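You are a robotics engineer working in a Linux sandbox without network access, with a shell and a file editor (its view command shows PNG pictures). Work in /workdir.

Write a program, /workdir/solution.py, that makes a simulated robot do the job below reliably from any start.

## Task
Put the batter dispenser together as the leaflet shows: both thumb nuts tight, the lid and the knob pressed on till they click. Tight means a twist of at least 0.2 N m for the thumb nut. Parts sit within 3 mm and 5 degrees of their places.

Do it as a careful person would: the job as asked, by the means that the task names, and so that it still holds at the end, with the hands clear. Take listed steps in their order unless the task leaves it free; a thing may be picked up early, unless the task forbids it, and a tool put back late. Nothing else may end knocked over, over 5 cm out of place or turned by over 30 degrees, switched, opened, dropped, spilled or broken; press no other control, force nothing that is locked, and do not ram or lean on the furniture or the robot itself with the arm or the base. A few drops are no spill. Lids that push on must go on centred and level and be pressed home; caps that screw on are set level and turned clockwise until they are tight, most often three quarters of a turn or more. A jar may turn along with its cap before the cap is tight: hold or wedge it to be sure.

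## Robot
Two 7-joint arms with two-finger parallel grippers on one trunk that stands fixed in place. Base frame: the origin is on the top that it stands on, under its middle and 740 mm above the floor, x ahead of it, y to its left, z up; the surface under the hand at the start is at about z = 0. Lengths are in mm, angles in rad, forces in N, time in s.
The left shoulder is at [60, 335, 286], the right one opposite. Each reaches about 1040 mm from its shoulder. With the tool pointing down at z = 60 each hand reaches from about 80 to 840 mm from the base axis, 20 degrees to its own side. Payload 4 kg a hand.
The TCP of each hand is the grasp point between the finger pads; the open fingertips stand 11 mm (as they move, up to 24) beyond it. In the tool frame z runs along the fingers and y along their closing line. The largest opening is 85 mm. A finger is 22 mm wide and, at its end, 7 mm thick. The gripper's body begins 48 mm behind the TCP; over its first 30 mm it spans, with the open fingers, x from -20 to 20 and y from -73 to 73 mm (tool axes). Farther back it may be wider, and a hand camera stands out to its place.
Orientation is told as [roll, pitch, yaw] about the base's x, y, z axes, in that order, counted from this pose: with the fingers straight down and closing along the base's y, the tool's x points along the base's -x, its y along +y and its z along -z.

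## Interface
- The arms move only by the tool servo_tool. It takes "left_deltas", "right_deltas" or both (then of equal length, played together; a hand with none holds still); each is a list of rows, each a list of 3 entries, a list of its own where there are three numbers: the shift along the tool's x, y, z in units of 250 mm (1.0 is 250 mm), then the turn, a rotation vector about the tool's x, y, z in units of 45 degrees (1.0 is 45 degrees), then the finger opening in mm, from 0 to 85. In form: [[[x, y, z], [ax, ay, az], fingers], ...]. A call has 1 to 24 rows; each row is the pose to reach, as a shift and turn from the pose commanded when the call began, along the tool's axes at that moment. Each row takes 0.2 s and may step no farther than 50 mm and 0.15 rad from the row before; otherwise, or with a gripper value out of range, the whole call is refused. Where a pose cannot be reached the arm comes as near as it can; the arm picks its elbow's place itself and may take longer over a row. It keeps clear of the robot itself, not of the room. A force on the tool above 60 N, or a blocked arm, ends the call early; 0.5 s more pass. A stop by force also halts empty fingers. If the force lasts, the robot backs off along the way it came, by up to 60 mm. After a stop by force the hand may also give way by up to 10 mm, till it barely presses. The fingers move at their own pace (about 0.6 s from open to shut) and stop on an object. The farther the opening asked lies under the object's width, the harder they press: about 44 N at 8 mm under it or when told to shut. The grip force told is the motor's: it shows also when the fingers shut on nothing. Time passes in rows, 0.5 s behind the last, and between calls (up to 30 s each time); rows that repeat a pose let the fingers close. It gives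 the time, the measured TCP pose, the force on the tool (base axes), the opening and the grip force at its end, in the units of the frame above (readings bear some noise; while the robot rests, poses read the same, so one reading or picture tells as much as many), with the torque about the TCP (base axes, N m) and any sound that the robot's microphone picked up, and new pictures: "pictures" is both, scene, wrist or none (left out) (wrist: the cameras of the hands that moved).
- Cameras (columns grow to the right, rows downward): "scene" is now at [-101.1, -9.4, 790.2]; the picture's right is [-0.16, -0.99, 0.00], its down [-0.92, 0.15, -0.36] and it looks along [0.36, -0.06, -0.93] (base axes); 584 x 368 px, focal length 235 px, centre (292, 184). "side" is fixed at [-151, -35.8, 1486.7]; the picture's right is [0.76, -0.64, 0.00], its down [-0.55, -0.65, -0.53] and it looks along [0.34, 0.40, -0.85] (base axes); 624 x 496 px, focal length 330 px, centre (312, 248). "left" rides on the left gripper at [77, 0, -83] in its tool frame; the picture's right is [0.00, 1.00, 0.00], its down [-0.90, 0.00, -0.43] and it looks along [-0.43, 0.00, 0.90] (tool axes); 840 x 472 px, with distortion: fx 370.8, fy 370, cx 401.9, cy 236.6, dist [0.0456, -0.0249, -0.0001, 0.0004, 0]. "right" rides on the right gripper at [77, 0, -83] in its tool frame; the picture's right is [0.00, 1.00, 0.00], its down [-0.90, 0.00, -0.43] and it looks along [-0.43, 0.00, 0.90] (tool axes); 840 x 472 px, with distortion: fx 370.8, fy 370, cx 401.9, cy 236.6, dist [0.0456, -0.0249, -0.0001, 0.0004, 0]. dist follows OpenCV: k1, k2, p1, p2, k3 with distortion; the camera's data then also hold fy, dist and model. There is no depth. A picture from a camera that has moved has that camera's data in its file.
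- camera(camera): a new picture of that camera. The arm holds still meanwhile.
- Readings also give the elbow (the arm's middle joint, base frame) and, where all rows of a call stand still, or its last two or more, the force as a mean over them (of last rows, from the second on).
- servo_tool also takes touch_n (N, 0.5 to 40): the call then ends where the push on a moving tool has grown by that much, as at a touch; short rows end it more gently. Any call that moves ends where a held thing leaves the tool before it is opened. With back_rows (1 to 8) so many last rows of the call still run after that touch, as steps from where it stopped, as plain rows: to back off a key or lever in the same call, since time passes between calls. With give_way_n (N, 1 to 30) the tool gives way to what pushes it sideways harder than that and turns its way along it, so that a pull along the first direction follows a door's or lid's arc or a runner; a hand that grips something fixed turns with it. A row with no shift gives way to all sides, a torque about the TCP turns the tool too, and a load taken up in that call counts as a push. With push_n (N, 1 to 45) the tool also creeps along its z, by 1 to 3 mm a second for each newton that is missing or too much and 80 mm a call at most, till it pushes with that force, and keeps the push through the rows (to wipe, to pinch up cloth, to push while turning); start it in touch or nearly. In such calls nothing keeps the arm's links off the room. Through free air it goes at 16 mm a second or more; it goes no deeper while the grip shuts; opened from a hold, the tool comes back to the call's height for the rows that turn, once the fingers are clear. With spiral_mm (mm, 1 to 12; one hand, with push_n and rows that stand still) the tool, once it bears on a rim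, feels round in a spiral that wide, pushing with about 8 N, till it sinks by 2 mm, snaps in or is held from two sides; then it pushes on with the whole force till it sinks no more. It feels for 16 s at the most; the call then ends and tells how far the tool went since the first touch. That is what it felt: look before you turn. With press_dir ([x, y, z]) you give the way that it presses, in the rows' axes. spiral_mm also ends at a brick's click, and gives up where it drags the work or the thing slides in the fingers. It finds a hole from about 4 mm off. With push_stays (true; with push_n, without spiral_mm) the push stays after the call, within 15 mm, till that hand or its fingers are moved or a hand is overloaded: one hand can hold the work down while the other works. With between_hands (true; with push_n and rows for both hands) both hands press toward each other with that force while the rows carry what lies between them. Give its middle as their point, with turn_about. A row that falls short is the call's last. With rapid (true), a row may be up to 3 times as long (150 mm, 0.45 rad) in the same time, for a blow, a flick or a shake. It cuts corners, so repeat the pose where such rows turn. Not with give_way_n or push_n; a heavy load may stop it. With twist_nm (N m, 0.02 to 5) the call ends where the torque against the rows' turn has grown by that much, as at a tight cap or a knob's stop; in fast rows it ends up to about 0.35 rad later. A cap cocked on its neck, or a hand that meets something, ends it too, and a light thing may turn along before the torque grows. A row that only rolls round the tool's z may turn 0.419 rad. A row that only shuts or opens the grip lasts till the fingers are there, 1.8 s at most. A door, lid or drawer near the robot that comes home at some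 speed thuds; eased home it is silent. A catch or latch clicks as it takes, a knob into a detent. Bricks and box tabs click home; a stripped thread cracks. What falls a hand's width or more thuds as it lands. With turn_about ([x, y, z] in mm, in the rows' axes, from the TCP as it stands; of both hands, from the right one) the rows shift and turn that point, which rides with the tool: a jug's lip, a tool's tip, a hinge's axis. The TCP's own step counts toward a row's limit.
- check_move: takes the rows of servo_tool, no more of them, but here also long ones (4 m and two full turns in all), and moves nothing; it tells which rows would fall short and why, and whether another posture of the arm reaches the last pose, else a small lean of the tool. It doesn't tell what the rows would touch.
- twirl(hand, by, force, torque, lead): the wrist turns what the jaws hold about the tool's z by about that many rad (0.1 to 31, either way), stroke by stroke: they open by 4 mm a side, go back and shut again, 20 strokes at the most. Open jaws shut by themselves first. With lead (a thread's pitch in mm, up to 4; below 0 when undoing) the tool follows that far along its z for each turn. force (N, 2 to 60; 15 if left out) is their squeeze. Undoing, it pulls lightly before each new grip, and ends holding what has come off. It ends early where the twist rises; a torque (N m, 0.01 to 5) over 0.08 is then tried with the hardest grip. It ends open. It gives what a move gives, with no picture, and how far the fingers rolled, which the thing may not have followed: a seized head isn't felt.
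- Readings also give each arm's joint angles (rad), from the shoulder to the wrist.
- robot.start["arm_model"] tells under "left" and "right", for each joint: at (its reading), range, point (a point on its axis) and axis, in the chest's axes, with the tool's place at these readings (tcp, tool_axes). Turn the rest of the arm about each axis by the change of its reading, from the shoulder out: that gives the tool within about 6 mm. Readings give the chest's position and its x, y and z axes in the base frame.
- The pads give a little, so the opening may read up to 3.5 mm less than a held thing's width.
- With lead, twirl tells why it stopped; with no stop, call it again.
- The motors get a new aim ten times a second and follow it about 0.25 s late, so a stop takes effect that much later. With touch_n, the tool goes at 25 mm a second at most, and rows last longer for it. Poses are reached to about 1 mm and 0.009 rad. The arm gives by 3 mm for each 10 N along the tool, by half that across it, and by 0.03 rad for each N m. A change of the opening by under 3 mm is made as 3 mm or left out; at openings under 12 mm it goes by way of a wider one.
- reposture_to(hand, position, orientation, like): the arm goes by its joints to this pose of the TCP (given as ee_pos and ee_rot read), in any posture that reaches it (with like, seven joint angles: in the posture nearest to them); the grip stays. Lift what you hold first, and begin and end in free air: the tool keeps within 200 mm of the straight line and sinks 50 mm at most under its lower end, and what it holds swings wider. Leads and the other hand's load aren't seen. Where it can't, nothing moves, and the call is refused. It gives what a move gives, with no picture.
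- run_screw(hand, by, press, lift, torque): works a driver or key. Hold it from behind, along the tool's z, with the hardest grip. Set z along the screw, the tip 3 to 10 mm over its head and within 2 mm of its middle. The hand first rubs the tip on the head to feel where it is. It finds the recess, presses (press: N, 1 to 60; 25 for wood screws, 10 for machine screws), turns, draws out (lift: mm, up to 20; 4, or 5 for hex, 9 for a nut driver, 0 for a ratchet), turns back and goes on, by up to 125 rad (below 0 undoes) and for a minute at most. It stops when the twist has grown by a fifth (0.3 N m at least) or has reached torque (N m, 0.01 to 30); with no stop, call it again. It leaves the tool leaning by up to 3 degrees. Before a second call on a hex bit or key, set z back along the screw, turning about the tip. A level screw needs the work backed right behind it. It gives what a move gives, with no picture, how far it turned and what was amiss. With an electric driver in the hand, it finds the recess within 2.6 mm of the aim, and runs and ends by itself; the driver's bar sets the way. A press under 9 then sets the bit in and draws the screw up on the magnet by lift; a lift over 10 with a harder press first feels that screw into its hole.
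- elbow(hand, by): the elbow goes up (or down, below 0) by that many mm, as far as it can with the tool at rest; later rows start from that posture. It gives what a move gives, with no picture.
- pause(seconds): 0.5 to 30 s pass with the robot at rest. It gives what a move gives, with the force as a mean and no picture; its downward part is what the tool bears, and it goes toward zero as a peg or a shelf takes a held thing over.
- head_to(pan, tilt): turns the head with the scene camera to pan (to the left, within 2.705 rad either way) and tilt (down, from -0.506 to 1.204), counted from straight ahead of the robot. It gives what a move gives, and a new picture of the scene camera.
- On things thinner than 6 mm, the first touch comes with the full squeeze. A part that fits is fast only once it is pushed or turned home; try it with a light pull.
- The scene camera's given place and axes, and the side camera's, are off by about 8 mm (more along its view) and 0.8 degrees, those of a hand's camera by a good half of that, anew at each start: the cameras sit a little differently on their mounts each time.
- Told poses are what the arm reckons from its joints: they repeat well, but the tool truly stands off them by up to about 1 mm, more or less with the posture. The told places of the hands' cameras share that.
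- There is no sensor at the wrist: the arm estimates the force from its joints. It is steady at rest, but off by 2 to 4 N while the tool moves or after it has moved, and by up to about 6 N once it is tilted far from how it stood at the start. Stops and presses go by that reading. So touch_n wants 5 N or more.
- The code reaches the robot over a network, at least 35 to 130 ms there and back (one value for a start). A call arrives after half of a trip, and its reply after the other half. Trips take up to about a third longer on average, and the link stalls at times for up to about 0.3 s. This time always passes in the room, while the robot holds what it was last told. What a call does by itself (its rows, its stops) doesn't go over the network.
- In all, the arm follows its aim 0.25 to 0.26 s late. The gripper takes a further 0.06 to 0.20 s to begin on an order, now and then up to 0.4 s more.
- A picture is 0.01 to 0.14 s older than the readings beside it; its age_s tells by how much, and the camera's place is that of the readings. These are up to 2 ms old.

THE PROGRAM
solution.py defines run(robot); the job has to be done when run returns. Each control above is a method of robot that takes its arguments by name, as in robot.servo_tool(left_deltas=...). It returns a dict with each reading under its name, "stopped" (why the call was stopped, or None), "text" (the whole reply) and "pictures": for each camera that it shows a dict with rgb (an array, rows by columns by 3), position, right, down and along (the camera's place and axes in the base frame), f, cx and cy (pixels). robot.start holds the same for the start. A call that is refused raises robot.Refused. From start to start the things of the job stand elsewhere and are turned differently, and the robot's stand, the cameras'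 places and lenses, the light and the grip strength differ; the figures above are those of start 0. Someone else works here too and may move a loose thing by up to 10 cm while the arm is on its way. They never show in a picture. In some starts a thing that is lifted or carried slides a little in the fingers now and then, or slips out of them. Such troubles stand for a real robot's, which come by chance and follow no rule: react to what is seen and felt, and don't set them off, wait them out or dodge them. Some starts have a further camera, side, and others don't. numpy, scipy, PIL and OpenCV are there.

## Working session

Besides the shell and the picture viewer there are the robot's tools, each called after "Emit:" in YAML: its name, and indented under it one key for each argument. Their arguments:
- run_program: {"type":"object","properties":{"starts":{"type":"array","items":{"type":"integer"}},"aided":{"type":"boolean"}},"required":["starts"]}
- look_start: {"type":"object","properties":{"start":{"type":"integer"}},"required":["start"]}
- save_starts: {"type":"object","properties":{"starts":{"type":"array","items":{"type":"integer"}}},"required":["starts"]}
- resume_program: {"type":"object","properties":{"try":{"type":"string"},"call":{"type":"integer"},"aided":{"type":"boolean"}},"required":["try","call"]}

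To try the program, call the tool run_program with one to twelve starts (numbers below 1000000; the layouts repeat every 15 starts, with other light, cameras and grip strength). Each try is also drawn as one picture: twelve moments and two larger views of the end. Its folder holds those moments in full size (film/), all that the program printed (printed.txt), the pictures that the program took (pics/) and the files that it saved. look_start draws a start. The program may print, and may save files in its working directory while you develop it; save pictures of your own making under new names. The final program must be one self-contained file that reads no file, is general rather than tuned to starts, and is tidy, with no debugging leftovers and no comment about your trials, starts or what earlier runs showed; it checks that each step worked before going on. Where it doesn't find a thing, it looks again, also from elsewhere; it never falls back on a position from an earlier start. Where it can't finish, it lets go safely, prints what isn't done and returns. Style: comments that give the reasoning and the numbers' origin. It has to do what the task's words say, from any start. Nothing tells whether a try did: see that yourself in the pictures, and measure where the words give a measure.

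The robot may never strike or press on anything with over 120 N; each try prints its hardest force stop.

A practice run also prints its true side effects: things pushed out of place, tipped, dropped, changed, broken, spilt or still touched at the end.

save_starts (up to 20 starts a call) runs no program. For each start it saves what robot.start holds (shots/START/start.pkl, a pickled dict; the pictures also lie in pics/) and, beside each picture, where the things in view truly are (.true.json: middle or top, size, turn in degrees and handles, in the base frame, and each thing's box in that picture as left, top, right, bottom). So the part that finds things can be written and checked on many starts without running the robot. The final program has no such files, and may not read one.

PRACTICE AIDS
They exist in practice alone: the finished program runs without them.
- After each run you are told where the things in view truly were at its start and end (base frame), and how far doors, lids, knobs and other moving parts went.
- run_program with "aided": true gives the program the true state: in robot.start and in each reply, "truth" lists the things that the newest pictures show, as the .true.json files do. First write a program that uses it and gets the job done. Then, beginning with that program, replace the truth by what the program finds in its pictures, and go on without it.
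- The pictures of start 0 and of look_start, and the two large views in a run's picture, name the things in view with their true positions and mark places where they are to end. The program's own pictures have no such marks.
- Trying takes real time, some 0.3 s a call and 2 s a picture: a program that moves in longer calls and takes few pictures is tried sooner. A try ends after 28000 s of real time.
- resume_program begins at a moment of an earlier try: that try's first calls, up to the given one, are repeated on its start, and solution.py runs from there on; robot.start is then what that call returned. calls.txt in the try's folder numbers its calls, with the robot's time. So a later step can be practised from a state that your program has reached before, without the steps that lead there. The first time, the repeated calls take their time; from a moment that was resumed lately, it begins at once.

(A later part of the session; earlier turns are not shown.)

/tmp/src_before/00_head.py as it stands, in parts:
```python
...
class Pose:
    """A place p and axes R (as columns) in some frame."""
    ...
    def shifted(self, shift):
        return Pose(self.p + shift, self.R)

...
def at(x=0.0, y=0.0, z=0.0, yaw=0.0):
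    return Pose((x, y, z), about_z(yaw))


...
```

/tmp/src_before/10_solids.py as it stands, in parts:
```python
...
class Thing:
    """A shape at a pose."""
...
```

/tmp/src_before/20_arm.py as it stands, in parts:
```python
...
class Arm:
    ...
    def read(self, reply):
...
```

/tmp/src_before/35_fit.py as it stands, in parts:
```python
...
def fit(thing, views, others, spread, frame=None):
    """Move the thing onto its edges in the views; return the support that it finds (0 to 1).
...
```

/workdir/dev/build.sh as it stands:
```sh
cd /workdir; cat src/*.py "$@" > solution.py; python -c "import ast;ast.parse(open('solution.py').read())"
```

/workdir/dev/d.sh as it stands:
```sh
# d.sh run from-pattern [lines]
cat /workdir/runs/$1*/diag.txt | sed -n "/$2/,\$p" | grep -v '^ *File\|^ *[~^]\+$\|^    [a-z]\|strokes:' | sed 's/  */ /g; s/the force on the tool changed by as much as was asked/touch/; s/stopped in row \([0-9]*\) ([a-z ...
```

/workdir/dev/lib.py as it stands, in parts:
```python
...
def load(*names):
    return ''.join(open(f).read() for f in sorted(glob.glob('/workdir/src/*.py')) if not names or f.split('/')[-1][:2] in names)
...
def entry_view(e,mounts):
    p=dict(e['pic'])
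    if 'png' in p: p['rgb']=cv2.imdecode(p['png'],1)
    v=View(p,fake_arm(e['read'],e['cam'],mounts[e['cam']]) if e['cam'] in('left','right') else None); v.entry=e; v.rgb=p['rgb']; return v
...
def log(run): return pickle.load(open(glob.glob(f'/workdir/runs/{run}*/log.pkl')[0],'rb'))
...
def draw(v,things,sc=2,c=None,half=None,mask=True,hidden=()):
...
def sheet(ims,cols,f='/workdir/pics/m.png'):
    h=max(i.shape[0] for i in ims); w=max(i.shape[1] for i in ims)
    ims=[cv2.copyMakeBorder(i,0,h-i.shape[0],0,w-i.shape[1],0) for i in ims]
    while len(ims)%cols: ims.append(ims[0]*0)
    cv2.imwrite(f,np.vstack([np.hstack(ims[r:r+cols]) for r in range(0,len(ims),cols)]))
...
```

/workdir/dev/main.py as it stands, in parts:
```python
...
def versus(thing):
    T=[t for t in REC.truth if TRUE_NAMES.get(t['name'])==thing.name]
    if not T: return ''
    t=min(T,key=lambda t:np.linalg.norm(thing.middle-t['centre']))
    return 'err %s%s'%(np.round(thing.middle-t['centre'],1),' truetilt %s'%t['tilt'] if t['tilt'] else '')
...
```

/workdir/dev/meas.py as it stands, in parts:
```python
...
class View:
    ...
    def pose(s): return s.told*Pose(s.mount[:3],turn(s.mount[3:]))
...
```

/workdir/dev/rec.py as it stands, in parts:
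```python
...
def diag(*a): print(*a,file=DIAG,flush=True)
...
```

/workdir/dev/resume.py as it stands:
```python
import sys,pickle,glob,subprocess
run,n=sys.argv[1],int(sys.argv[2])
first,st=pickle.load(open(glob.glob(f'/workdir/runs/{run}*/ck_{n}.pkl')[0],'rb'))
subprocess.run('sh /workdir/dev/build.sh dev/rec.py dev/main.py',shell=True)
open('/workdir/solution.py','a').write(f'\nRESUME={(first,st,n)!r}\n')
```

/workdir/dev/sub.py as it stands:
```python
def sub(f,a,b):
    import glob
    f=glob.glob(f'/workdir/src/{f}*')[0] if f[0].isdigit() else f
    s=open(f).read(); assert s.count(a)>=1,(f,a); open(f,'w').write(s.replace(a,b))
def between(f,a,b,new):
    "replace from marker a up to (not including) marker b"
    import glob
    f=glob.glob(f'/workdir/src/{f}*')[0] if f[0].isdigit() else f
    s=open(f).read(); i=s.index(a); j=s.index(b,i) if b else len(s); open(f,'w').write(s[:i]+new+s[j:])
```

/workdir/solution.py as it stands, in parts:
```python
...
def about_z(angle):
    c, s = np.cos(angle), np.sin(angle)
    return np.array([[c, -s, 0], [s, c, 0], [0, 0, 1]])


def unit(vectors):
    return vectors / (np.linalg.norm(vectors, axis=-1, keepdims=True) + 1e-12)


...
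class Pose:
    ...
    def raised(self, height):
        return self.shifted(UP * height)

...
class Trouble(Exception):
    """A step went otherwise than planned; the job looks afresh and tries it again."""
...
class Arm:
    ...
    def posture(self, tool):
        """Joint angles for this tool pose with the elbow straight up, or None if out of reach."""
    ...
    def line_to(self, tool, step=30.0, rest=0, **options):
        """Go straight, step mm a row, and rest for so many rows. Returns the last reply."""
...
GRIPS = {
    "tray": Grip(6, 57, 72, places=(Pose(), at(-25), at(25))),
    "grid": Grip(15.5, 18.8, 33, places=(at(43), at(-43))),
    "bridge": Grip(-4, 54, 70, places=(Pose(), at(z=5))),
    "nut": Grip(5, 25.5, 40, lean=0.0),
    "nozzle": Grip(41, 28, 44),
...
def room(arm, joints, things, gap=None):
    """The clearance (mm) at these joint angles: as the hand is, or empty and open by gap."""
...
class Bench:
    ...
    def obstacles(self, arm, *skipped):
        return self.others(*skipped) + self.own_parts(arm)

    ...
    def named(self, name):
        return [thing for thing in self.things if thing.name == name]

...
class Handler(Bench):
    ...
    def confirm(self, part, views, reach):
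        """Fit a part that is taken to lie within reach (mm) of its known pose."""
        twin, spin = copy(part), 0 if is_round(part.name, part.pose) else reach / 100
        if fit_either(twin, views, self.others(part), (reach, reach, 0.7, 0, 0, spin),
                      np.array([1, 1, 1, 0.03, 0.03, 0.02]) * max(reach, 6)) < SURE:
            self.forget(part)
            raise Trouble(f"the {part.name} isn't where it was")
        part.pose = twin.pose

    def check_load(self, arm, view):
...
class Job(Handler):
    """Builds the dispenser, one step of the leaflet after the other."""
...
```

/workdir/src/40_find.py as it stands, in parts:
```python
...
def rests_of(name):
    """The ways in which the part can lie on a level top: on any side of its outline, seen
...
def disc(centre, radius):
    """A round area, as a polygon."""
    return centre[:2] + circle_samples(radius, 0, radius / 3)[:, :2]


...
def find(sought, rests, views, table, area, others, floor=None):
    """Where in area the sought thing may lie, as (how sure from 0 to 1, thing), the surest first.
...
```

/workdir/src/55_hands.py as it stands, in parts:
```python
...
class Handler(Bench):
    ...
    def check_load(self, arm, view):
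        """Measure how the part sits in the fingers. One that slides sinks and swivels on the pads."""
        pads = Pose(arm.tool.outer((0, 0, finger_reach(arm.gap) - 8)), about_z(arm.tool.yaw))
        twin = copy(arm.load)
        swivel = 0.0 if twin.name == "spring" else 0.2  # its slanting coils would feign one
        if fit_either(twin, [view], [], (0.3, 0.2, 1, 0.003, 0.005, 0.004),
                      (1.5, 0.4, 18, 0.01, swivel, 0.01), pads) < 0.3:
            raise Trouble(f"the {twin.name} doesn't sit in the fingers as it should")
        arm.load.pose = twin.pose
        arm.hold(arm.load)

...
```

View /workdir/pics/m.png

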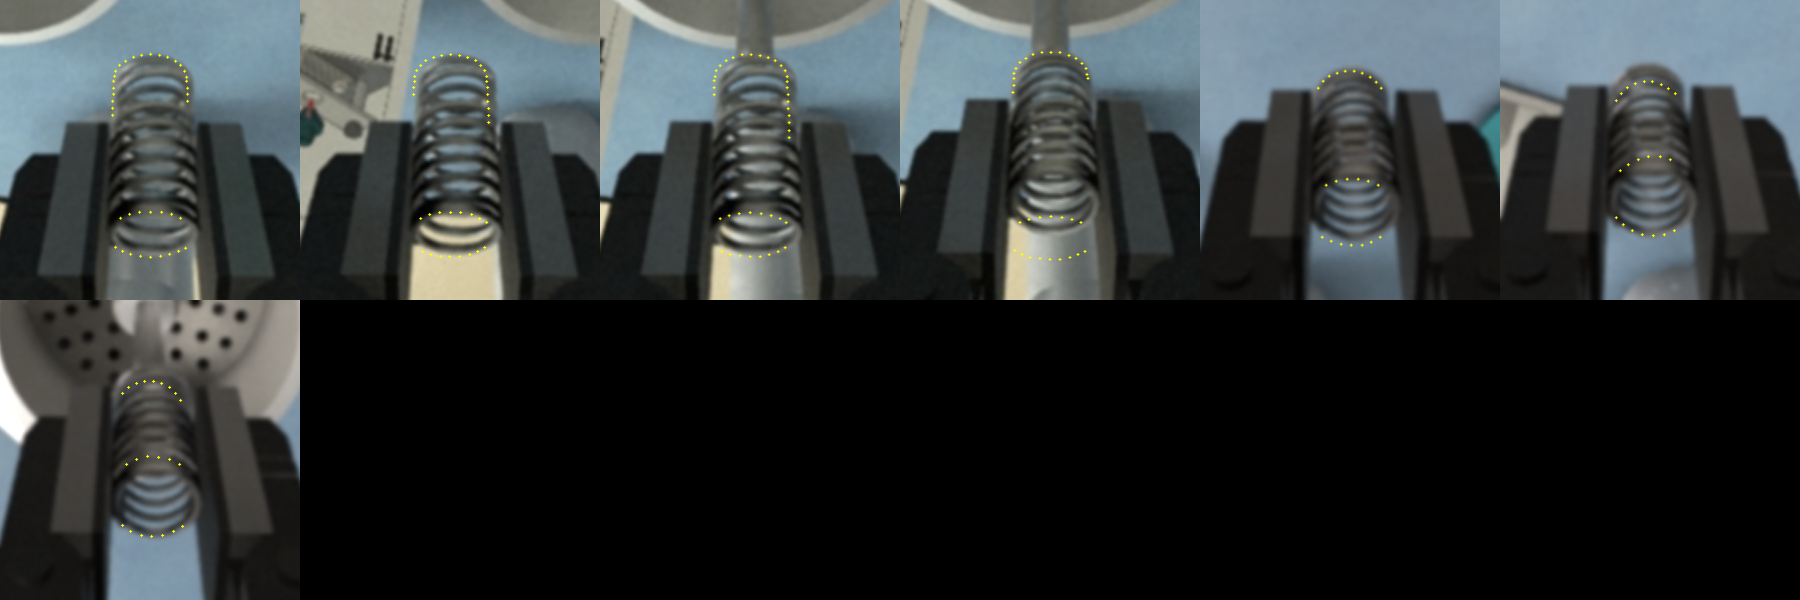

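```bash
cd /workdir && cat > /tmp/e.py <<'EOF'
exec(open('/workdir/dev/sub.py').read())
sub('55','''        swivel = 0.0 if twin.name == "spring" else 0.2  # its slanting coils would feign one
''','')
sub('55','(1.5, 0.4, 18, 0.01, swivel, 0.01)','(1.5, 0.6, 22, 0.015, 0.22, 0.01)')
EOF
python /tmp/e.py
cat > /tmp/t6.py <<'EOF'
exec(open('/workdir/dev/lib.py').read())
ims=[]
for run,ns in (('032_start104',(423,424,425)),('032_start104',(423,424,425,426)),('032_start104',(457,458,459,460)),('030_start3',(265,266,267)),('030_start3',(265,266,267,268)),('030_start3',(289,290,291)),('032_start103',(508,509)),('032_start103',(508,509,510)),('032_start103',(524,525)),('032_start103',(536,537)),('032_start103',(601,602)),('032_start103',(601,602,603)),('032_start103',(668,669))):
    L=log(run); E=[e for e in L if e['n'] in ns]; st=E[-1]['state']; M={k:np.array(m) for k,m in st['mounts'].items()}
    V=[entry_view(e,M) for e in E]; T=[Thing(n,Pose(p,R)) for n,p,R,l in st['things']]; O=[t for t in T if t.name!='spring']
    t=[t for e in E for t in e['truth'] if t['name']=='spring'][-1]; c=np.array(t['centre'])
    x=Thing('spring',at(*(c-(0,0,16))))
    if t['tilt']>45: x=[f for s,f in find(Thing('spring'),rests_of('spring')[1:2],V,np.array(st['table']),disc(c,20),O)][0]
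    x.pose=x.pose.shifted((2,-2,0)); out=[]; sp=0 if t['tilt']<45 else .08
    for spread in((8,8,.7,0,0,sp),np.array([1,1,1,.03,.03,.02])*8):
        y=copy(x); s=fit(y,V,O,spread); out.append('%.2f %s t%.0f'%(s,np.round(y.middle-c,1),np.degrees(y.pose.tilt)))
        if spread[2]==.7: ims.append(draw(V[-1],[y],3,y.middle,130,mask=False,hidden=O))
    print(run,[e['n'] for e in E],t['tilt'],' | '.join(out))
sheet(ims,7)
EOF
python /tmp/t6.py
```

```text
032_start104 [424, 425] 0 0.85 [-0.5 -0.3  0.7] t0 | 0.87 [-0.4 -0.3  0.7] t2
032_start104 [424, 425, 426] 0 0.80 [-0.3 -0.4  0.4] t0 | 0.83 [-0.5 -0.5  0.1] t2
032_start104 [459, 460] 2 0.72 [-1.1 -0.6  0.8] t0 | 0.74 [-0.9 -1.   1.5] t2
030_start3 [266, 267] 0 0.73 [ 0.1  0.3 -0.7] t0 | 0.76 [ 0.2 -0.1  0.3] t3
030_start3 [266, 267, 268] 0 0.77 [ 0.2  0.1 -0.6] t0 | 0.77 [ 0.2  0.  -0.4] t1
030_start3 [290, 291] 0 0.69 [0.7 0.9 0.9] t0 | 0.70 [0.6 0.4 1.4] t2
032_start103 [508, 509] 0 0.60 [ 0.8 -0.2  0.4] t0 | 0.73 [ 0.9 -0.2  2.2] t3
032_start103 [508, 509, 510] 0 0.67 [ 0.3 -0.4 -0.2] t0 | 0.76 [ 0.5 -0.4 -0.2] t3
032_start103 [524, 525] 90 0.65 [-0.4  0.2 -0.2] t90 | 0.66 [-0.1 -0.2  1.3] t91
032_start103 [536, 537] 90 0.69 [-0.1 -0.3  0.2] t90 | 0.72 [-0.2 -0.2  0.5] t89
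032_start103 [601, 602] 90 0.63 [-0.4 -0.1  0.1] t90 | 0.66 [ 0.  -0.6  2. ] t89
032_start103 [601, 602, 603] 90 0.59 [-0.4 -0.1  0.1] t90 | 0.64 [-0.1 -0.4  2. ] t94
032_start103 [668, 669] 90 0.70 [-0.  -0.2  0.2] t90 | 0.72 [-0.5  0.9  1.6] t92
```

View /workdir/pics/m.png

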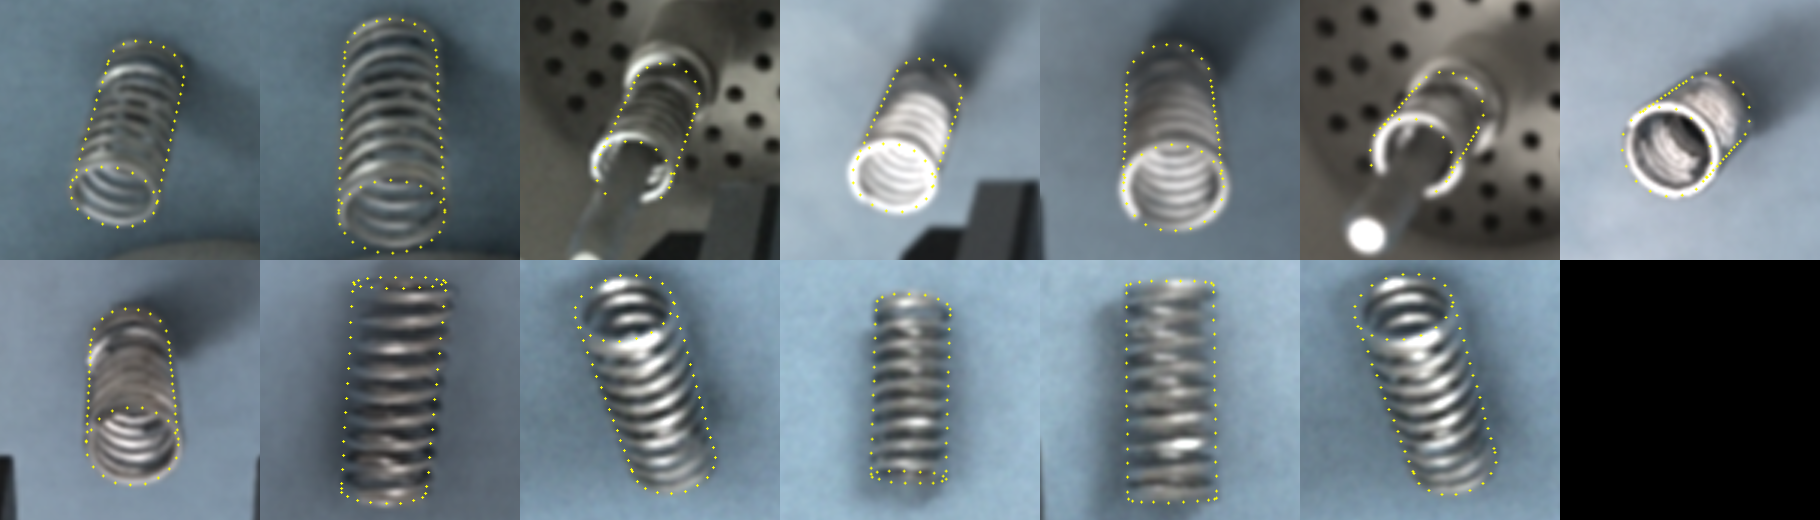

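```bash
cd /workdir && cat > /tmp/e.py <<'EOF'
exec(open('/workdir/dev/sub.py').read())
sub('55','''            raise Trouble(f"the {part.name} isn't where it was")
        part.pose = twin.pose
''','''            raise Trouble(f"the {part.name} isn't where it was")
        part.pose = twin.pose.raised(max(0, -twin.bottom))
''')
EOF
python /tmp/e.py; python dev/resume.py 030_start3 143; tail -c 300 solution.py; grep -n "==" runs/030_start3/diag.txt
```

```text
148448740524, 1.9485929978581722, -0.010328413747920767, -0.0030337830433251087, -0.0032183786206392605], 'right': [-6.037962995022905, 1.3892763032916824, -8.88486492699139, -0.012364918268886554, 0.0007106650637290046, -0.0015947929402613992]}, 'tuned': ['left'], 'busy': 'left', 'load': {}}, 143)
20:== step 2 bridge call 66 t 144 real 83
33:== step 5 nozzle call 110 t 233 real 124
46:== step 6 ring call 143 t 286 real 154
58:== step 7 hopper call 182 t 340 real 182
71:== step 8 strainer call 207 t 376 real 205
84:== step 9 rod call 239 t 424 real 233
96:== step 10 spring call 264 t 464 real 260
108:== step 11 lid call 291 t 506 real 288
123:== step 12 knob call 346 t 610 real 340
```

Emit:
resume_program:
  try: "030_start3"
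  call: 143
  aided: true

```text
start 3: the program ran to its end; ended at 724 s after 268 calls; force stops 0; side effects: none; picture: runs/038_start3/film.png
truly, at the start (base frame, mm): dispenser stand middle [403.0, 104.0, 48.0], turned -78.0 degrees; drip tray middle [663.0, 347.0, 9.0], turned 74.0 degrees; drip grid middle [677.0, 170.0, 14.0], turned -148.0 degrees; bridge plate middle [518.0, 401.0, 18.0], turned 36.0 degrees; nozzle middle [-37.0, -161.0, 30.0], turned -78.0 degrees; seal ring middle [771.0, 473.0, 4.0], turned 155.0 degrees; hopper middle [224.0, -27.0, 50.0], turned 151.0 degrees; strainer middle [147.0, -234.0, 14.0], turned -49.0 degrees; valve rod middle [348.0, -88.0, 72.0], turned 47.0 degrees; spring middle [147.0, -76.0, 16.0], turned 54.0 degrees; thumb nut middle [546.0, 164.0, 9.0], turned -159.0 degrees; thumb nut middle [781.0, 278.0, 9.0], turned 101.0 degrees; hopper lid middle [89.0, 95.0, 17.0], turned 61.0 degrees; lift knob middle [594.0, 267.0, 14.0], turned 12.0 degrees; leaflet middle [365.0, 506.0, 133.0], turned 38.0 degrees; drying block middle [317.0, -121.0, 15.0], turned 47.0 degrees
truly, at the end (base frame, mm): dispenser stand middle [403.0, 104.0, 48.0], turned -78.0 degrees; drip tray middle [663.0, 347.0, 9.0], turned 74.0 degrees; drip grid middle [677.0, 170.0, 14.0], turned -148.0 degrees; bridge plate middle [403.0, 103.0, 82.0], turned -77.0 degrees; nozzle middle [403.0, 103.0, 90.0], turned 84.0 degrees; hopper middle [403.0, 103.0, 154.0], turned -176.0 degrees; strainer middle [403.0, 103.0, 168.0], turned -68.0 degrees; valve rod middle [403.0, 103.0, 178.0], turned 73.0 degrees; spring middle [404.0, 103.0, 203.0], turned 97.0 degrees; thumb nut middle [546.0, 164.0, 9.0],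 turned -159.0 degrees; thumb nut middle [781.0, 278.0, 9.0], turned 101.0 degrees; hopper lid middle [403.0, 103.0, 213.0], turned -101.0 degrees; lift knob middle [404.0, 103.0, 252.0], turned -59.0 degrees; leaflet middle [365.0, 506.0, 133.0], turned 38.0 degrees
ALL DONE
real 284 cpu 26
```

```bash
cd /workdir && sh dev/d.sh 038 "step 6" 110
```

```text
== step 6 ring call 143 t 286 real 0
 [149] confirm ring x2 sup 0.77/0.76 moved [0.1 -0.4 0.4] [0 0 0] at [770.8 472.3 0.4] err [-0.2 -0.7 0.4]
 [150] take ring x1 sup 0.90 moved [0.3 0.1 0.2] [0 0 0] at [771.2 472.4 0.6] err [0.2 -0.6 0.6]
 [150] confirm ring x3 sup 0.77/0.77 moved [0.1 0 0 ] [0 0 0] at [770.9 472.4 0.4] err [-0.1 -0.6 0.4]
 [155] took ring left lean 32 gap 6.3
 [164] check_load ring x1 sup 0.73/0.81 moved [-0.2 -0.1 -0.8] [0 0.1 0 ] at [369 160.9 214.5] err [0 -0.1 -0.5] truetilt 1
 [166] check_load ring x1 sup 0.87/0.89 moved [-0.3 -0.1 0.4] [0 0.1 -0.1] at [341.9 75.1 144.5] err [-0.1 0.1 -0.5] truetilt 1
 [166] sight_base nozzle x2 sup 0.62 moved [0.4 0.1 -0.7] [0 0 0] at [403.2 103.1 59.3] err [0.2 0.1 -0.7]
 [169] check_load ring x1 sup 0.75/0.80 moved [0.1 0.1 -0.8] [0 0 0] at [402.3 102.6 122.5] err [0.3 -0.4 -0.5] truetilt 1
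 [169] sight_base nozzle x3 sup 0.61 moved [-0.1 0 -0.6] [0 0 0] at [403.1 103.1 59.4] err [0.1 0.1 -0.6]
 [176] set in, over seat by [-0.1 -0.1 21.1]
 [192] confirm ring x2 sup 0.78/0.78 moved [0.1 0.2 -0.4] [0 0 0] at [403.2 103.3 95.6] err [-0.8 -0.7 -0.4]
== step 7 hopper call 192 t 358 real 41
 [195] confirm hopper x2 sup 0.66/0.66 moved [0 -0.2 0.1] [0 0 0] at [223.7 -27.4 0.1] err [-0.3 -0.4 0.1]
 [196] take hopper x1 sup 0.72 moved [0.1 0.1 -0.3] [0 0 0] at [223.8 -27.3 -0.2] err [-0.2 -0.3 -0.2]
 [196] confirm hopper x3 sup 0.68/0.68 moved [0 0 -0.1] [0 0 0] at [223.8 -27.4 0 ] err [-0.2 -0.4 0 ]
 [201] took hopper left lean 0 gap 4.8
 [205] check_load hopper x1 sup 0.59/0.71 moved [0.5 0.8 -1.1] [0.3 0.2 0.2] at [335.8 91.9 144 ] err [-0.2 0.1 -1 ] truetilt 1
 [206] check_load hopper x1 sup 0.69/0.71 moved [0 0.3 0.3] [0.2 -0.1 0 ] at [384.3 167.2 144.4] err [-0.5 0.4 -0.6] truetilt 1
 [206] sight_base nozzle x2 sup 0.66 moved [-0.1 -0.3 -0.1] [0 0 0] at [403 102.8 59.9] err [0 -0.2 -0.1]
 [209] check_load hopper x1 sup 0.67/0.68 moved [-0.2 0.2 0.1] [0.1 0.1 0 ] at [403.6 102.9 125.5] err [-0.4 -0.3 -0.5]
 [209] sight_base nozzle x3 sup 0.64 moved [0 0 -0.1] [0 0 0] at [403 102.8 59.9] err [0 -0.2 -0.1]
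 [215] set in, over seat by [-0.1 0.4 -0.4]
 [219] confirm hopper x2 sup 0.65/0.65 moved [-0.5 -0.4 -0.3] [0 0 0] at [402.6 102.4 103.7] err [-0.4 -0.6 -0.3]
== step 8 strainer call 219 t 397 real 66
 [225] confirm strainer x2 sup 0.80/0.81 moved [1 0.9 -0.2] [0 0 0] at [146.3 -234 -0.2] err [-0.7 0 -0.2]
 [226] take strainer x1 sup 0.74 moved [0.1 -0.1 -0.3] [0 0 0] at [146.4 -234.1 -0.3] err [-0.6 -0.1 -0.3]
 [226] confirm strainer x3 sup 0.77/0.77 moved [0 0 -0.3] [0 0 0] at [146.3 -234 -0.3] err [-0.7 0 -0.3]
 [231] took strainer left lean 0 gap 18.9
 [240] check_load strainer x1 sup 0.68/0.69 moved [0.3 0.2 -0.5] [0 0.2 0 ] at [335.7 91.1 228.2] err [-0.3 0.1 -0.8]
 [241] check_load strainer x1 sup 0.71/0.71 moved [0.1 0 -0.1] [0 0.1 0 ] at [385.1 167.6 228.7] err [0.1 -0.4 -0.3]
 [241] sight_base hopper x2 sup 0.61 moved [0 0.1 -0.5] [0 0 0] at [402.6 102.5 103.5] err [-0.4 -0.5 -0.5]
 [244] check_load strainer x1 sup 0.69/0.68 moved [-0.1 0 0 ] [0 0.1 0 ] at [402.6 102.7 209 ] err [-0.3 -0.2 0 ]
 [244] sight_base hopper x3 sup 0.60 moved [0 0.1 -0.5] [0 0 0] at [402.6 102.6 103.5] err [-0.4 -0.4 -0.5]
 [250] NOTE r17: touch | z 191.1 F [-0.8, 1.9, 1.7] gap 18.9
 [250] set in, over seat by [-0.6 -0.1 -0.5]
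 [254] confirm strainer x2 sup 0.48/0.57 moved [1 -0.2 0.8] [1.6 -0.4 5.9] at [403.7 102.8 154.8] tilt 1.6 err [-0.3 0.4 0.8]
== step 9 rod call 254 t 451 real 105
 [256] confirm rod x2 sup 0.75/0.75 moved [-0.2 0.1 -0.3] [0 0 0] at [347.4 -88.6 -0.3] err [-0.6 -0.6 -0.3]
 [257] take rod x1 sup 0.75 moved [0.1 0.1 -0.2] [0 0 0] at [347.5 -88.5 -0.2] err [-0.5 -0.5 -0.2]
 [257] confirm rod x3 sup 0.74/0.74 moved [0.1 0 -0.2] [0 0 0] at [347.5 -88.6 -0.2] err [-0.5 -0.6 -0.2]
 [262] took rod left lean 0 gap 6.9
 [268] check_load rod x1 sup 0.57/0.58 moved [-0.2 0.2 -0.4] [0.1 0.1 0 ] at [395.7 53.2 228.4] err [-0.3 0.5 -0.6]
 [269] check_load rod x1 sup 0.65/0.62 moved [0 0.2 0 ] [0.1 0 0 ] at [413.9 148.1 229 ] err [-0.2 -0.8 -1 ]
 [269] sight_base hopper x2 sup 0.74 moved [0 0 -0.1] [0 0 0] at [402.6 102.6 103.9] err [-0.4 -0.4 -0.1]
 [272] check_load rod x1 sup 0.61/0.64 moved [-0.1 -0.1 0.1] [-0.1 0 0 ] at [403 102.6 186.5] err [-0.2 -0.4 -0.5]
 [272] sight_base hopper x3 sup 0.73 moved [0 0 -0.2] [0 0 0] at [402.6 102.6 103.8] err [-0.4 -0.4 -0.2]
 [279] set in, over seat by [-0.4 0.1 -0.6]
 [283] confirm rod x2 sup 0.57/0.63 moved [-0.3 2 0.6] [0 0 0] at [402.3 104.6 106.6] err [0.3 0.6 0.6] truetilt 1
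== step 10 spring call 283 t 496 real 136
 [289] confirm spring x2 sup 0.81/0.80 moved [-0.7 -0.4 0.8] [0 0 0] at [147.4 -76.7 0.8] err [0.4 -0.7 0.8]
 [290] take spring x1 sup 0.90 moved [-0.1 -0.3 0.4] [0 0 0] at [147.3 -77 1.2] err [0.3 -1 1.2]
 [290] confirm spring x3 sup 0.83/0.83 moved [0 -0.2 0.3] [0 0 0] at [147.4 -76.9 1.1] err [0.4 -0.9 1.1]
 [297] took spring left lean 0 gap 14.4
 [302] check_load spring x1 sup 0.83/0.90 moved [0.1 0 0.2] [0 0 -0] at [335.8 93.7 274.6] err [0.7 -0.3 1.6]
 [303] check_load spring x1 sup 0.85/0.92 moved [0.1 0 0 ] [0 0 -0] at [384.4 169.6 274.8] err [0.5 -0.4 1.8]
 [303] sight_base rod x2 sup 0.67 moved [-0.3 -0.6 0 ] [-0.8 0.1 0 ] at [401.8 102.9 106 ] tilt 0.8 err [-0.1 0 0 ] truetilt 1
 [306] check_load spring x1 sup 0.55/0.66 moved [2.2 0.4 -1.4] [0.3 -3.6 0 ] at [399.2 106.6 253.3] tilt 3.3 err [-2 0.4 0.3] truetilt 1
 [306] sight_base rod x3 sup 0.58 moved [0 0 0.1] [0 0.1 0 ] at [401.8 102.8 106.1] tilt 0.9 err [-0.1 -0.1 0.1] truetilt 1
 [312] set in, over seat by [0.4 0 -0.3]
 [316] confirm spring x2 sup 0.65/0.72 moved [1.4 0.6 0.6] [0 0 0] at [403.3 104.6 187.9] err [0.3 0.6 0.9] truetilt 1
== step 11 lid call 316 t 544 real 173
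 mount right [-5.26 0.78 -9.17] [-13.3 -0.7 -2.2]
 [341] confirm lid x2 sup 0.70/0.72 moved [1 0.6 0.5] [0 0 0] at [89.8 95.8 0.5] err [0.7 0.7 0 ]
 [345] take lid x1 sup 0.65 moved [-0.3 -0.2 -0.3] [0 0 0] at [89.5 95.6 0.2] err [0.4 0.5 -0.3]
 [345] confirm lid x3 sup 0.67/0.68 moved [-0.1 0 0 ] [0 0 0] at [89.7 95.8 0.5] err [0.7 0.7 0 ]
 [350] took lid right lean 20 gap 30.0
 [355] check_load lid x1 sup 0.83/0.85 moved [0.1 0.1 0 ] [0.1 -0.1 0 ] at [295.1 104.3 273.8] err [0.2 0.4 0.3]
 [356] check_load lid x1 sup 0.82/0.83 moved [0.1 0.1 0 ] [0.1 -0.1 0 ] at [502.4 62.1 275.7] err [0.5 0 0.2] truetilt 1
 [356] sight_base hopper x2 sup 0.87 moved [0.1 -0.1 0.3] [0 0 0] at [403 102.9 104.3] err [0 -0.1 0.3]
 [359] check_load lid x1 sup 0.79/0.80 moved [0 -0.1 0 ] [0 -0.1 0 ] at [403.4 102.9 255.3] err [0.4 -0.1 0.8]
 [359] sight_base hopper x3 sup 0.86 moved [0 0 0.3] [0 0 0] at [403 102.9 104.3] err [0 -0.1 0.3]
 [365] set in, over seat by [0.2 -0.5 1.4]
 [366] NOTE heard: snap | z 234.1 F [-1.3, -6.0, 18.2] gap 30.0
 [370] confirm lid x2 sup 0.70/0.70 moved [0.1 0.1 0.1] [0 0 0] at [403.2 103.1 197.1] err [0.2 0.1 0.6]
== step 12 knob call 370 t 655 real 242
 [380] confirm knob x2 sup 0.75/0.75 moved [0.3 -0.1 0.1] [0 0 0] at [594.3 267 0.1] err [0.3 0 0.1]
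 [381] take knob x1 sup 0.69 moved [-0.4 -0.4 -0.6] [0 0 0] at [593.9 266.5 -0.5] err [-0.1 -0.5 -0.5]
 [381] confirm knob x3 sup 0.68/0.69 moved [0 -0.1 0.1] [0 0 0] at [594.3 266.9 0.1] err [0.3 -0.1 0.1]
 [386] took knob left lean 0 gap 27.9
 [392] check_load knob x1 sup 0.62/0.66 moved [0.5 0.2 0.8] [0 0.1 0 ] at [432 141.4 276.1] err [0.1 -0.6 0.1]
 [393] check_load knob x1 sup 0.62/0.63 moved [0.2 0.1 -0.2] [0 0 0] at [356.5 91.1 275 ] err [-0.6 0.1 0 ]
 [393] sight_base lid x2 sup 0.66 moved [-0.6 -0.2 -0.5] [0 0 0] at [402.6 102.9 196.5] err [-0.4 0 0 ]
 [396] check_load knob x1 sup 0.67/0.67 moved [0 0 -0.1] [0 0 -0] at [401.9 102.3 254.7] err [-0.1 0.3 -0.3]
 [396] sight_base lid x3 sup 0.63 moved [-0.1 0 -0.5] [0 0 0] at [402.5 102.9 196.5] err [-0.5 0 0 ]
 [402] NOTE r4: touch | z 274.8 F [0.3, 0.8, 1.2] gap 27.9
 [402] set in, over seat by [-1 -1.1 1.3]
 [403] NOTE heard: snap | z 272.9 F [0.4, 0.4, 1.0] gap 27.6
 [403] NOTE r10: touch | z 272.9 F [0.4, 0.4, 1.0] gap 27.6
 [407] confirm knob x2 sup 0.66/0.68 moved [1.3 0 0.1] [0 0 0] at [403.8 102.9 238.1] err [-0.2 -0.1 0.1] truetilt 1
```

```bash
cd /workdir && cat > dev/drop.py <<'EOF'

DROP=[]
_carry=Job.carry_over
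def carry_over(self,arm):
    if arm.load.name in DROP:
        DROP.remove(arm.load.name); way=unit((self.named('stand')[0].pose.p-arm.tool.p)*(1,1,0))
        rng=np.random.default_rng(int(abs(arm.tool.p[0])*10))
        for k in range(20):
            end=arm.tool.shifted(about_z(rng.uniform(-1,1)*k/5)@way*60)
            if all(room(arm,arm.posture(arm.tool.shifted((end.p-arm.tool.p)*s)),self.obstacles(arm))>10 for s in(.3,.6,1)): break
        else: end=arm.tool
        diag('   [%d] FORCED DROP'%REC.n,arm.load.name,'bottom %.0f'%arm.load.bottom,np.round(end.p-arm.tool.p))
        arm.asked=GRIPS[arm.load.name].width+8; arm.line_to(end,step=15)
    return _carry(self,arm)
Job.carry_over=carry_over
_hunt=Job.hunt
def hunt(self,name):
    _hunt(self,name); t=self.things[-1]; diag('   [%d] hunted'%REC.n,t.name,np.round(t.middle),'tilt %.0f'%np.degrees(t.pose.tilt),versus(t))
Job.hunt=hunt
EOF
sh dev/build.sh dev/rec.py dev/main.py dev/drop.py; echo "DROP=['tray','grid','bridge','nut','nozzle','ring','hopper','strainer','rod','spring','lid','knob']" >> solution.py
```

```text
(no output)
```

Emit:
run_program:
  starts: [104]
  aided: true

```text
start 104: the program ran to its end; ended at 854 s after 310 calls; force stops 0; side effects: none; picture: runs/039_start104/film.png
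truly, at the start (base frame, mm): dispenser stand middle [389.0, 177.0, 48.0], turned 45.0 degrees; drip tray middle [576.0, 188.0, 9.0], turned 64.0 degrees; drip grid middle [676.0, 365.0, 14.0], turned 47.0 degrees; bridge plate middle [551.0, 398.0, 18.0], turned 38.0 degrees; nozzle middle [69.0, -101.0, 30.0], turned -20.0 degrees; seal ring middle [732.0, 235.0, 4.0], turned -111.0 degrees; hopper middle [165.0, 101.0, 50.0], turned -63.0 degrees; strainer middle [152.0, -173.0, 14.0], turned 157.0 degrees; valve rod middle [299.0, -16.0, 72.0], turned 51.0 degrees; thumb nut middle [297.0, 73.0, 9.0], turned 32.0 degrees; thumb nut middle [576.0, 65.0, 9.0], turned -55.0 degrees; hopper lid middle [446.0, 5.0, 17.0], turned -27.0 degrees; lift knob middle [795.0, 361.0, 14.0], turned 159.0 degrees; leaflet middle [389.0, 502.0, 133.0], turned 42.0 degrees; drying block middle [271.0, -51.0, 15.0], turned 51.0 degrees; wooden rest middle [551.0, 398.0, 7.0], turned 38.0 degrees
truly, at the end (base frame, mm): dispenser stand middle [389.0, 177.0, 48.0], turned 45.0 degrees; drip tray middle [390.0, 177.0, 25.0], turned 45.0 degrees; drip grid middle [389.0, 178.0, 34.0], turned 45.0 degrees; bridge plate middle [389.0, 177.0, 82.0], turned 45.0 degrees; nozzle middle [69.0, -101.0, 30.0], turned -20.0 degrees; seal ring middle [732.0, 235.0, 4.0], turned -111.0 degrees; hopper middle [165.0, 101.0, 50.0], turned -63.0 degrees; strainer middle [152.0, -173.0, 14.0], turned 157.0 degrees; valve rod middle [299.0, -16.0, 72.0], turned 51.0 degrees; thumb nut middle [447.0, 235.0, 95.0], turned 129.0 degrees; thumb nut middle [557.0, 37.0, 9.0], turned 2.0 degrees; hopper lid middle [446.0, 5.0, 17.0], turned -27.0 degrees; lift knob middle [795.0, 361.0, 14.0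], turned 159.0 degrees; drying block middle [271.0, -51.0, 15.0], turned 51.0 degrees; wooden rest middle [552.0, 397.0, 7.0], turned 37.0 degrees; leaflet middle [389.0, 502.0, 133.0], turned 42.0 degrees
tray: it left the fingers; trying again
grid: it left the fingers; trying again
bridge: it left the fingers; trying again
nut: it left the fingers; trying again
nut: no grip reaches the nut; trying again
nut: no grip reaches the nut; trying again
nut: no grip reaches the nut; trying again
nut: no grip reaches the nut; trying again
nut: no grip reaches the nut; trying again
nut: no grip reaches the nut; trying again
nut: no grip reaches the nut; trying again
FAILED after 4 Trouble('no grip reaches the nut')
real 499 cpu 127
```

```bash
cd /workdir && sh dev/d.sh 039 "step 0" 400 | grep -v "check_load\|sight_base\|take [a-z]* x1\|x3 sup" | head -90
```

```text
== step 0 tray call 40 t 100 real 63
 mount right [1.89 3.86 2.82] [3.1 11.8 -3.1]
 [65] confirm tray x2 sup 0.52/0.58 moved [0.3 -0.3 -0.1] [0 0 -0.1] at [576 187.5 -0.1] err [0 -0.5 -0.1]
 [71] took tray right lean 0 gap 58.0
 [72] FORCED DROP tray bottom 38 [-54 -27 0]
== step 0 tray call 75 t 200 real 103
 [86] find tray 0.56 [570 181 9] t0 | 0.55 [570 180 9] t180 | 
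 [86] find tray 0.28 [377 131 25] t179 | 0.28 [377 131 25] t179 | stand
 [86] find tray lid
 [88] find tray 0.66 [570 181 9] t0 | 0.64 [570 181 9] t180 | 
 [88] hunted tray [570 181 9] tilt 0 err [0 -1.1 0 ]
 mount left [-0.53 3.87 6.61] [-4.9 -3.4 -4.8]
 [108] confirm tray x2 sup 0.64/0.50 moved [1.3 0.5 0.5] [0 0 -0] at [569.6 181.7 0.5] err [-0.4 -0.3 0.5]
 [114] took tray left lean 0 gap 58.0
 [126] NOTE r2: touch | z 42.4 F [-0.4, -0.6, 1.4] gap 58.0
 [126] set in, over seat by [0.5 -0.5 0.6]
 [130] confirm tray x2 sup 0.68/0.65 moved [0.5 0.5 0.3] [0 0 -0] at [389.1 176.8 16 ] err [-0.9 -0.2 0 ]
== step 1 grid call 130 t 318 real 166
 [136] confirm grid x2 sup 0.78/0.78 moved [0.5 1.2 -0.3] [0 0 -0.2] at [676.1 364.6 -0.3] err [0.1 -0.4 -0.3]
 [142] took grid left lean 0 gap 18.5
 [143] FORCED DROP grid bottom 32 [-51 -31 0]
== step 1 grid call 146 t 341 real 176
 [156] find grid 0.81 [661 362 14] t0 | 0.74 [658 364 17] t136 | 
 [156] find grid 0.46 [486 359 36] t180 | 0.46 [486 359 36] t180 | bridge
 [165] find grid 0.74 [661 362 14] t0 | 0.50 [647 353 14] t0 | 
 [165] hunted grid [661 362 14] tilt 0 err [-1 -1 0]
 [168] confirm grid x2 sup 0.78/0.79 moved [0.3 -0.1 -0.4] [0 0 -0] at [661.3 361.9 -0.4] err [-0.7 -1.1 -0.4]
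 [174] took grid left lean 0 gap 18.5
 [188] NOTE r5: touch | z 59.7 F [-1.3, 0.3, 0.9] gap 18.5
 [188] set in, over seat by [0 -0.1 0.1]
 [192] confirm grid x2 sup 0.60/0.61 moved [-0.2 0.5 0.3] [0 0 0.1] at [388.9 177.4 20 ] err [-0.1 -0.6 0 ]
== step 2 bridge call 192 t 428 real 224
 [198] confirm bridge x2 sup 0.57/0.58 moved [-0.1 0 -0.1] [0 0 0] at [551.2 396.6 13.9] err [0.2 -1.4 -0.1]
 [204] took bridge left lean 0 gap 54.1
 [205] FORCED DROP bridge bottom 47 [-36 -48 0]
== step 2 bridge call 208 t 451 real 236
 [213] find bridge 0.76 [551 397 18] t0 | 0.40 [600 435 18] t0 | 
 [213] hunted bridge [551 397 18] tilt 0 err [-0.3 0.1 0 ]
 [219] confirm bridge x2 sup 0.56/0.59 moved [0.1 -0.5 -0.2] [0 0 -0] at [550.8 396.7 13.8] err [-0.2 -0.3 -0.2]
 [222] took bridge left lean 0 gap 54.1
 [237] NOTE r6: touch | z 95.0 F [-0.1, -1.6, -1.1] gap 54.1
 [237] set in, over seat by [-0.5 -0.4 -0.1]
 [241] confirm bridge x2 sup 0.57/0.60 moved [0.2 -0.1 -0.1] [0 0 0] at [388.4 176.3 77.9] err [-0.6 -0.7 -0.1]
== step 3 nut call 241 t 502 real 264
 [245] confirm nut x2 sup 0.57/0.55 moved [-0.2 -0.6 0.9] [0 0 0] at [575.6 64.1 0.9] err [-0.4 -0.9 0.9]
 [251] took nut left lean 0 gap 24.4
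 [252] FORCED DROP nut bottom 35 [-52 31 0]
== step 3 nut call 255 t 524 real 274
 [260] confirm nut x2 sup 0.63/0.62 moved [-0.7 0.6 1 ] [0 0 0] at [296.3 73.1 1 ] err [-0.7 0.1 1 ]
 [269] took nut left lean 0 gap 25.2
 [282] NOTE r4: touch | z 123.1 F [-2.3, 1.4, 2.0] gap 24.4
 [282] set in, over seat by [-0.4 0.5 7.9]
 [283] NOTE fingers rolled: 16.406 | z 120.3 F [-1.6, -0.7, 1.7] gap 37.2
 [284] NOTE fingers rolled: 12.566 | z 118.8 F [-0.3, 0.4, 0.2] gap 37.2
 [285] NOTE fingers rolled: 8.988 | z 117.6 F [0.1, -0.3, 1.5] gap 36.4
 [285] NOTE stopped: the twist at the wrist rose to the torque asked for | z 117.6 F [0.1, -0.3, 1.5] gap 36.4
 [289] confirm nut x2 sup 0.50/0.54 moved [0.2 0.2 0.1] [0 0 0] at [446.5 233.9 86.1] err [-0.5 -1.1 0.1]
== step 4 nut call 289 t 755 real 397
 [299] find nut 0.47 [557 35 9] t180 | 0.47 [557 35 9] t180 | 
 [299] find nut 0.39 [450 175 28] t53 | 0.39 [442 180 28] t89 | stand
 [299] find nut lid
 [299] find nut grid
 [299] find nut 0.17 [391 170 95] t0 | 0.16 [393 166 98] t89 | bridge
 [301] find nut 0.61 [557 36 9] t180 | 0.61 [557 36 9] t180 | 
 [301] hunted nut [557 36 9] tilt 180 err [-0.2 -1.3 0 ] truetilt 180
== step 4 nut call 303 t 794 real 423
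== step 4 nut call 305 t 805 real 434
== step 4 nut call 306 t 814 real 445
== step 4 nut call 307 t 824 real 456
== step 4 nut call 308 t 834 real 467
== step 4 nut call 309 t 844 real 479
== step 4 nut call 310 t 854 real 490
Traceback (most recent call last):
<run_path>.Trouble: no grip reaches the nut
```

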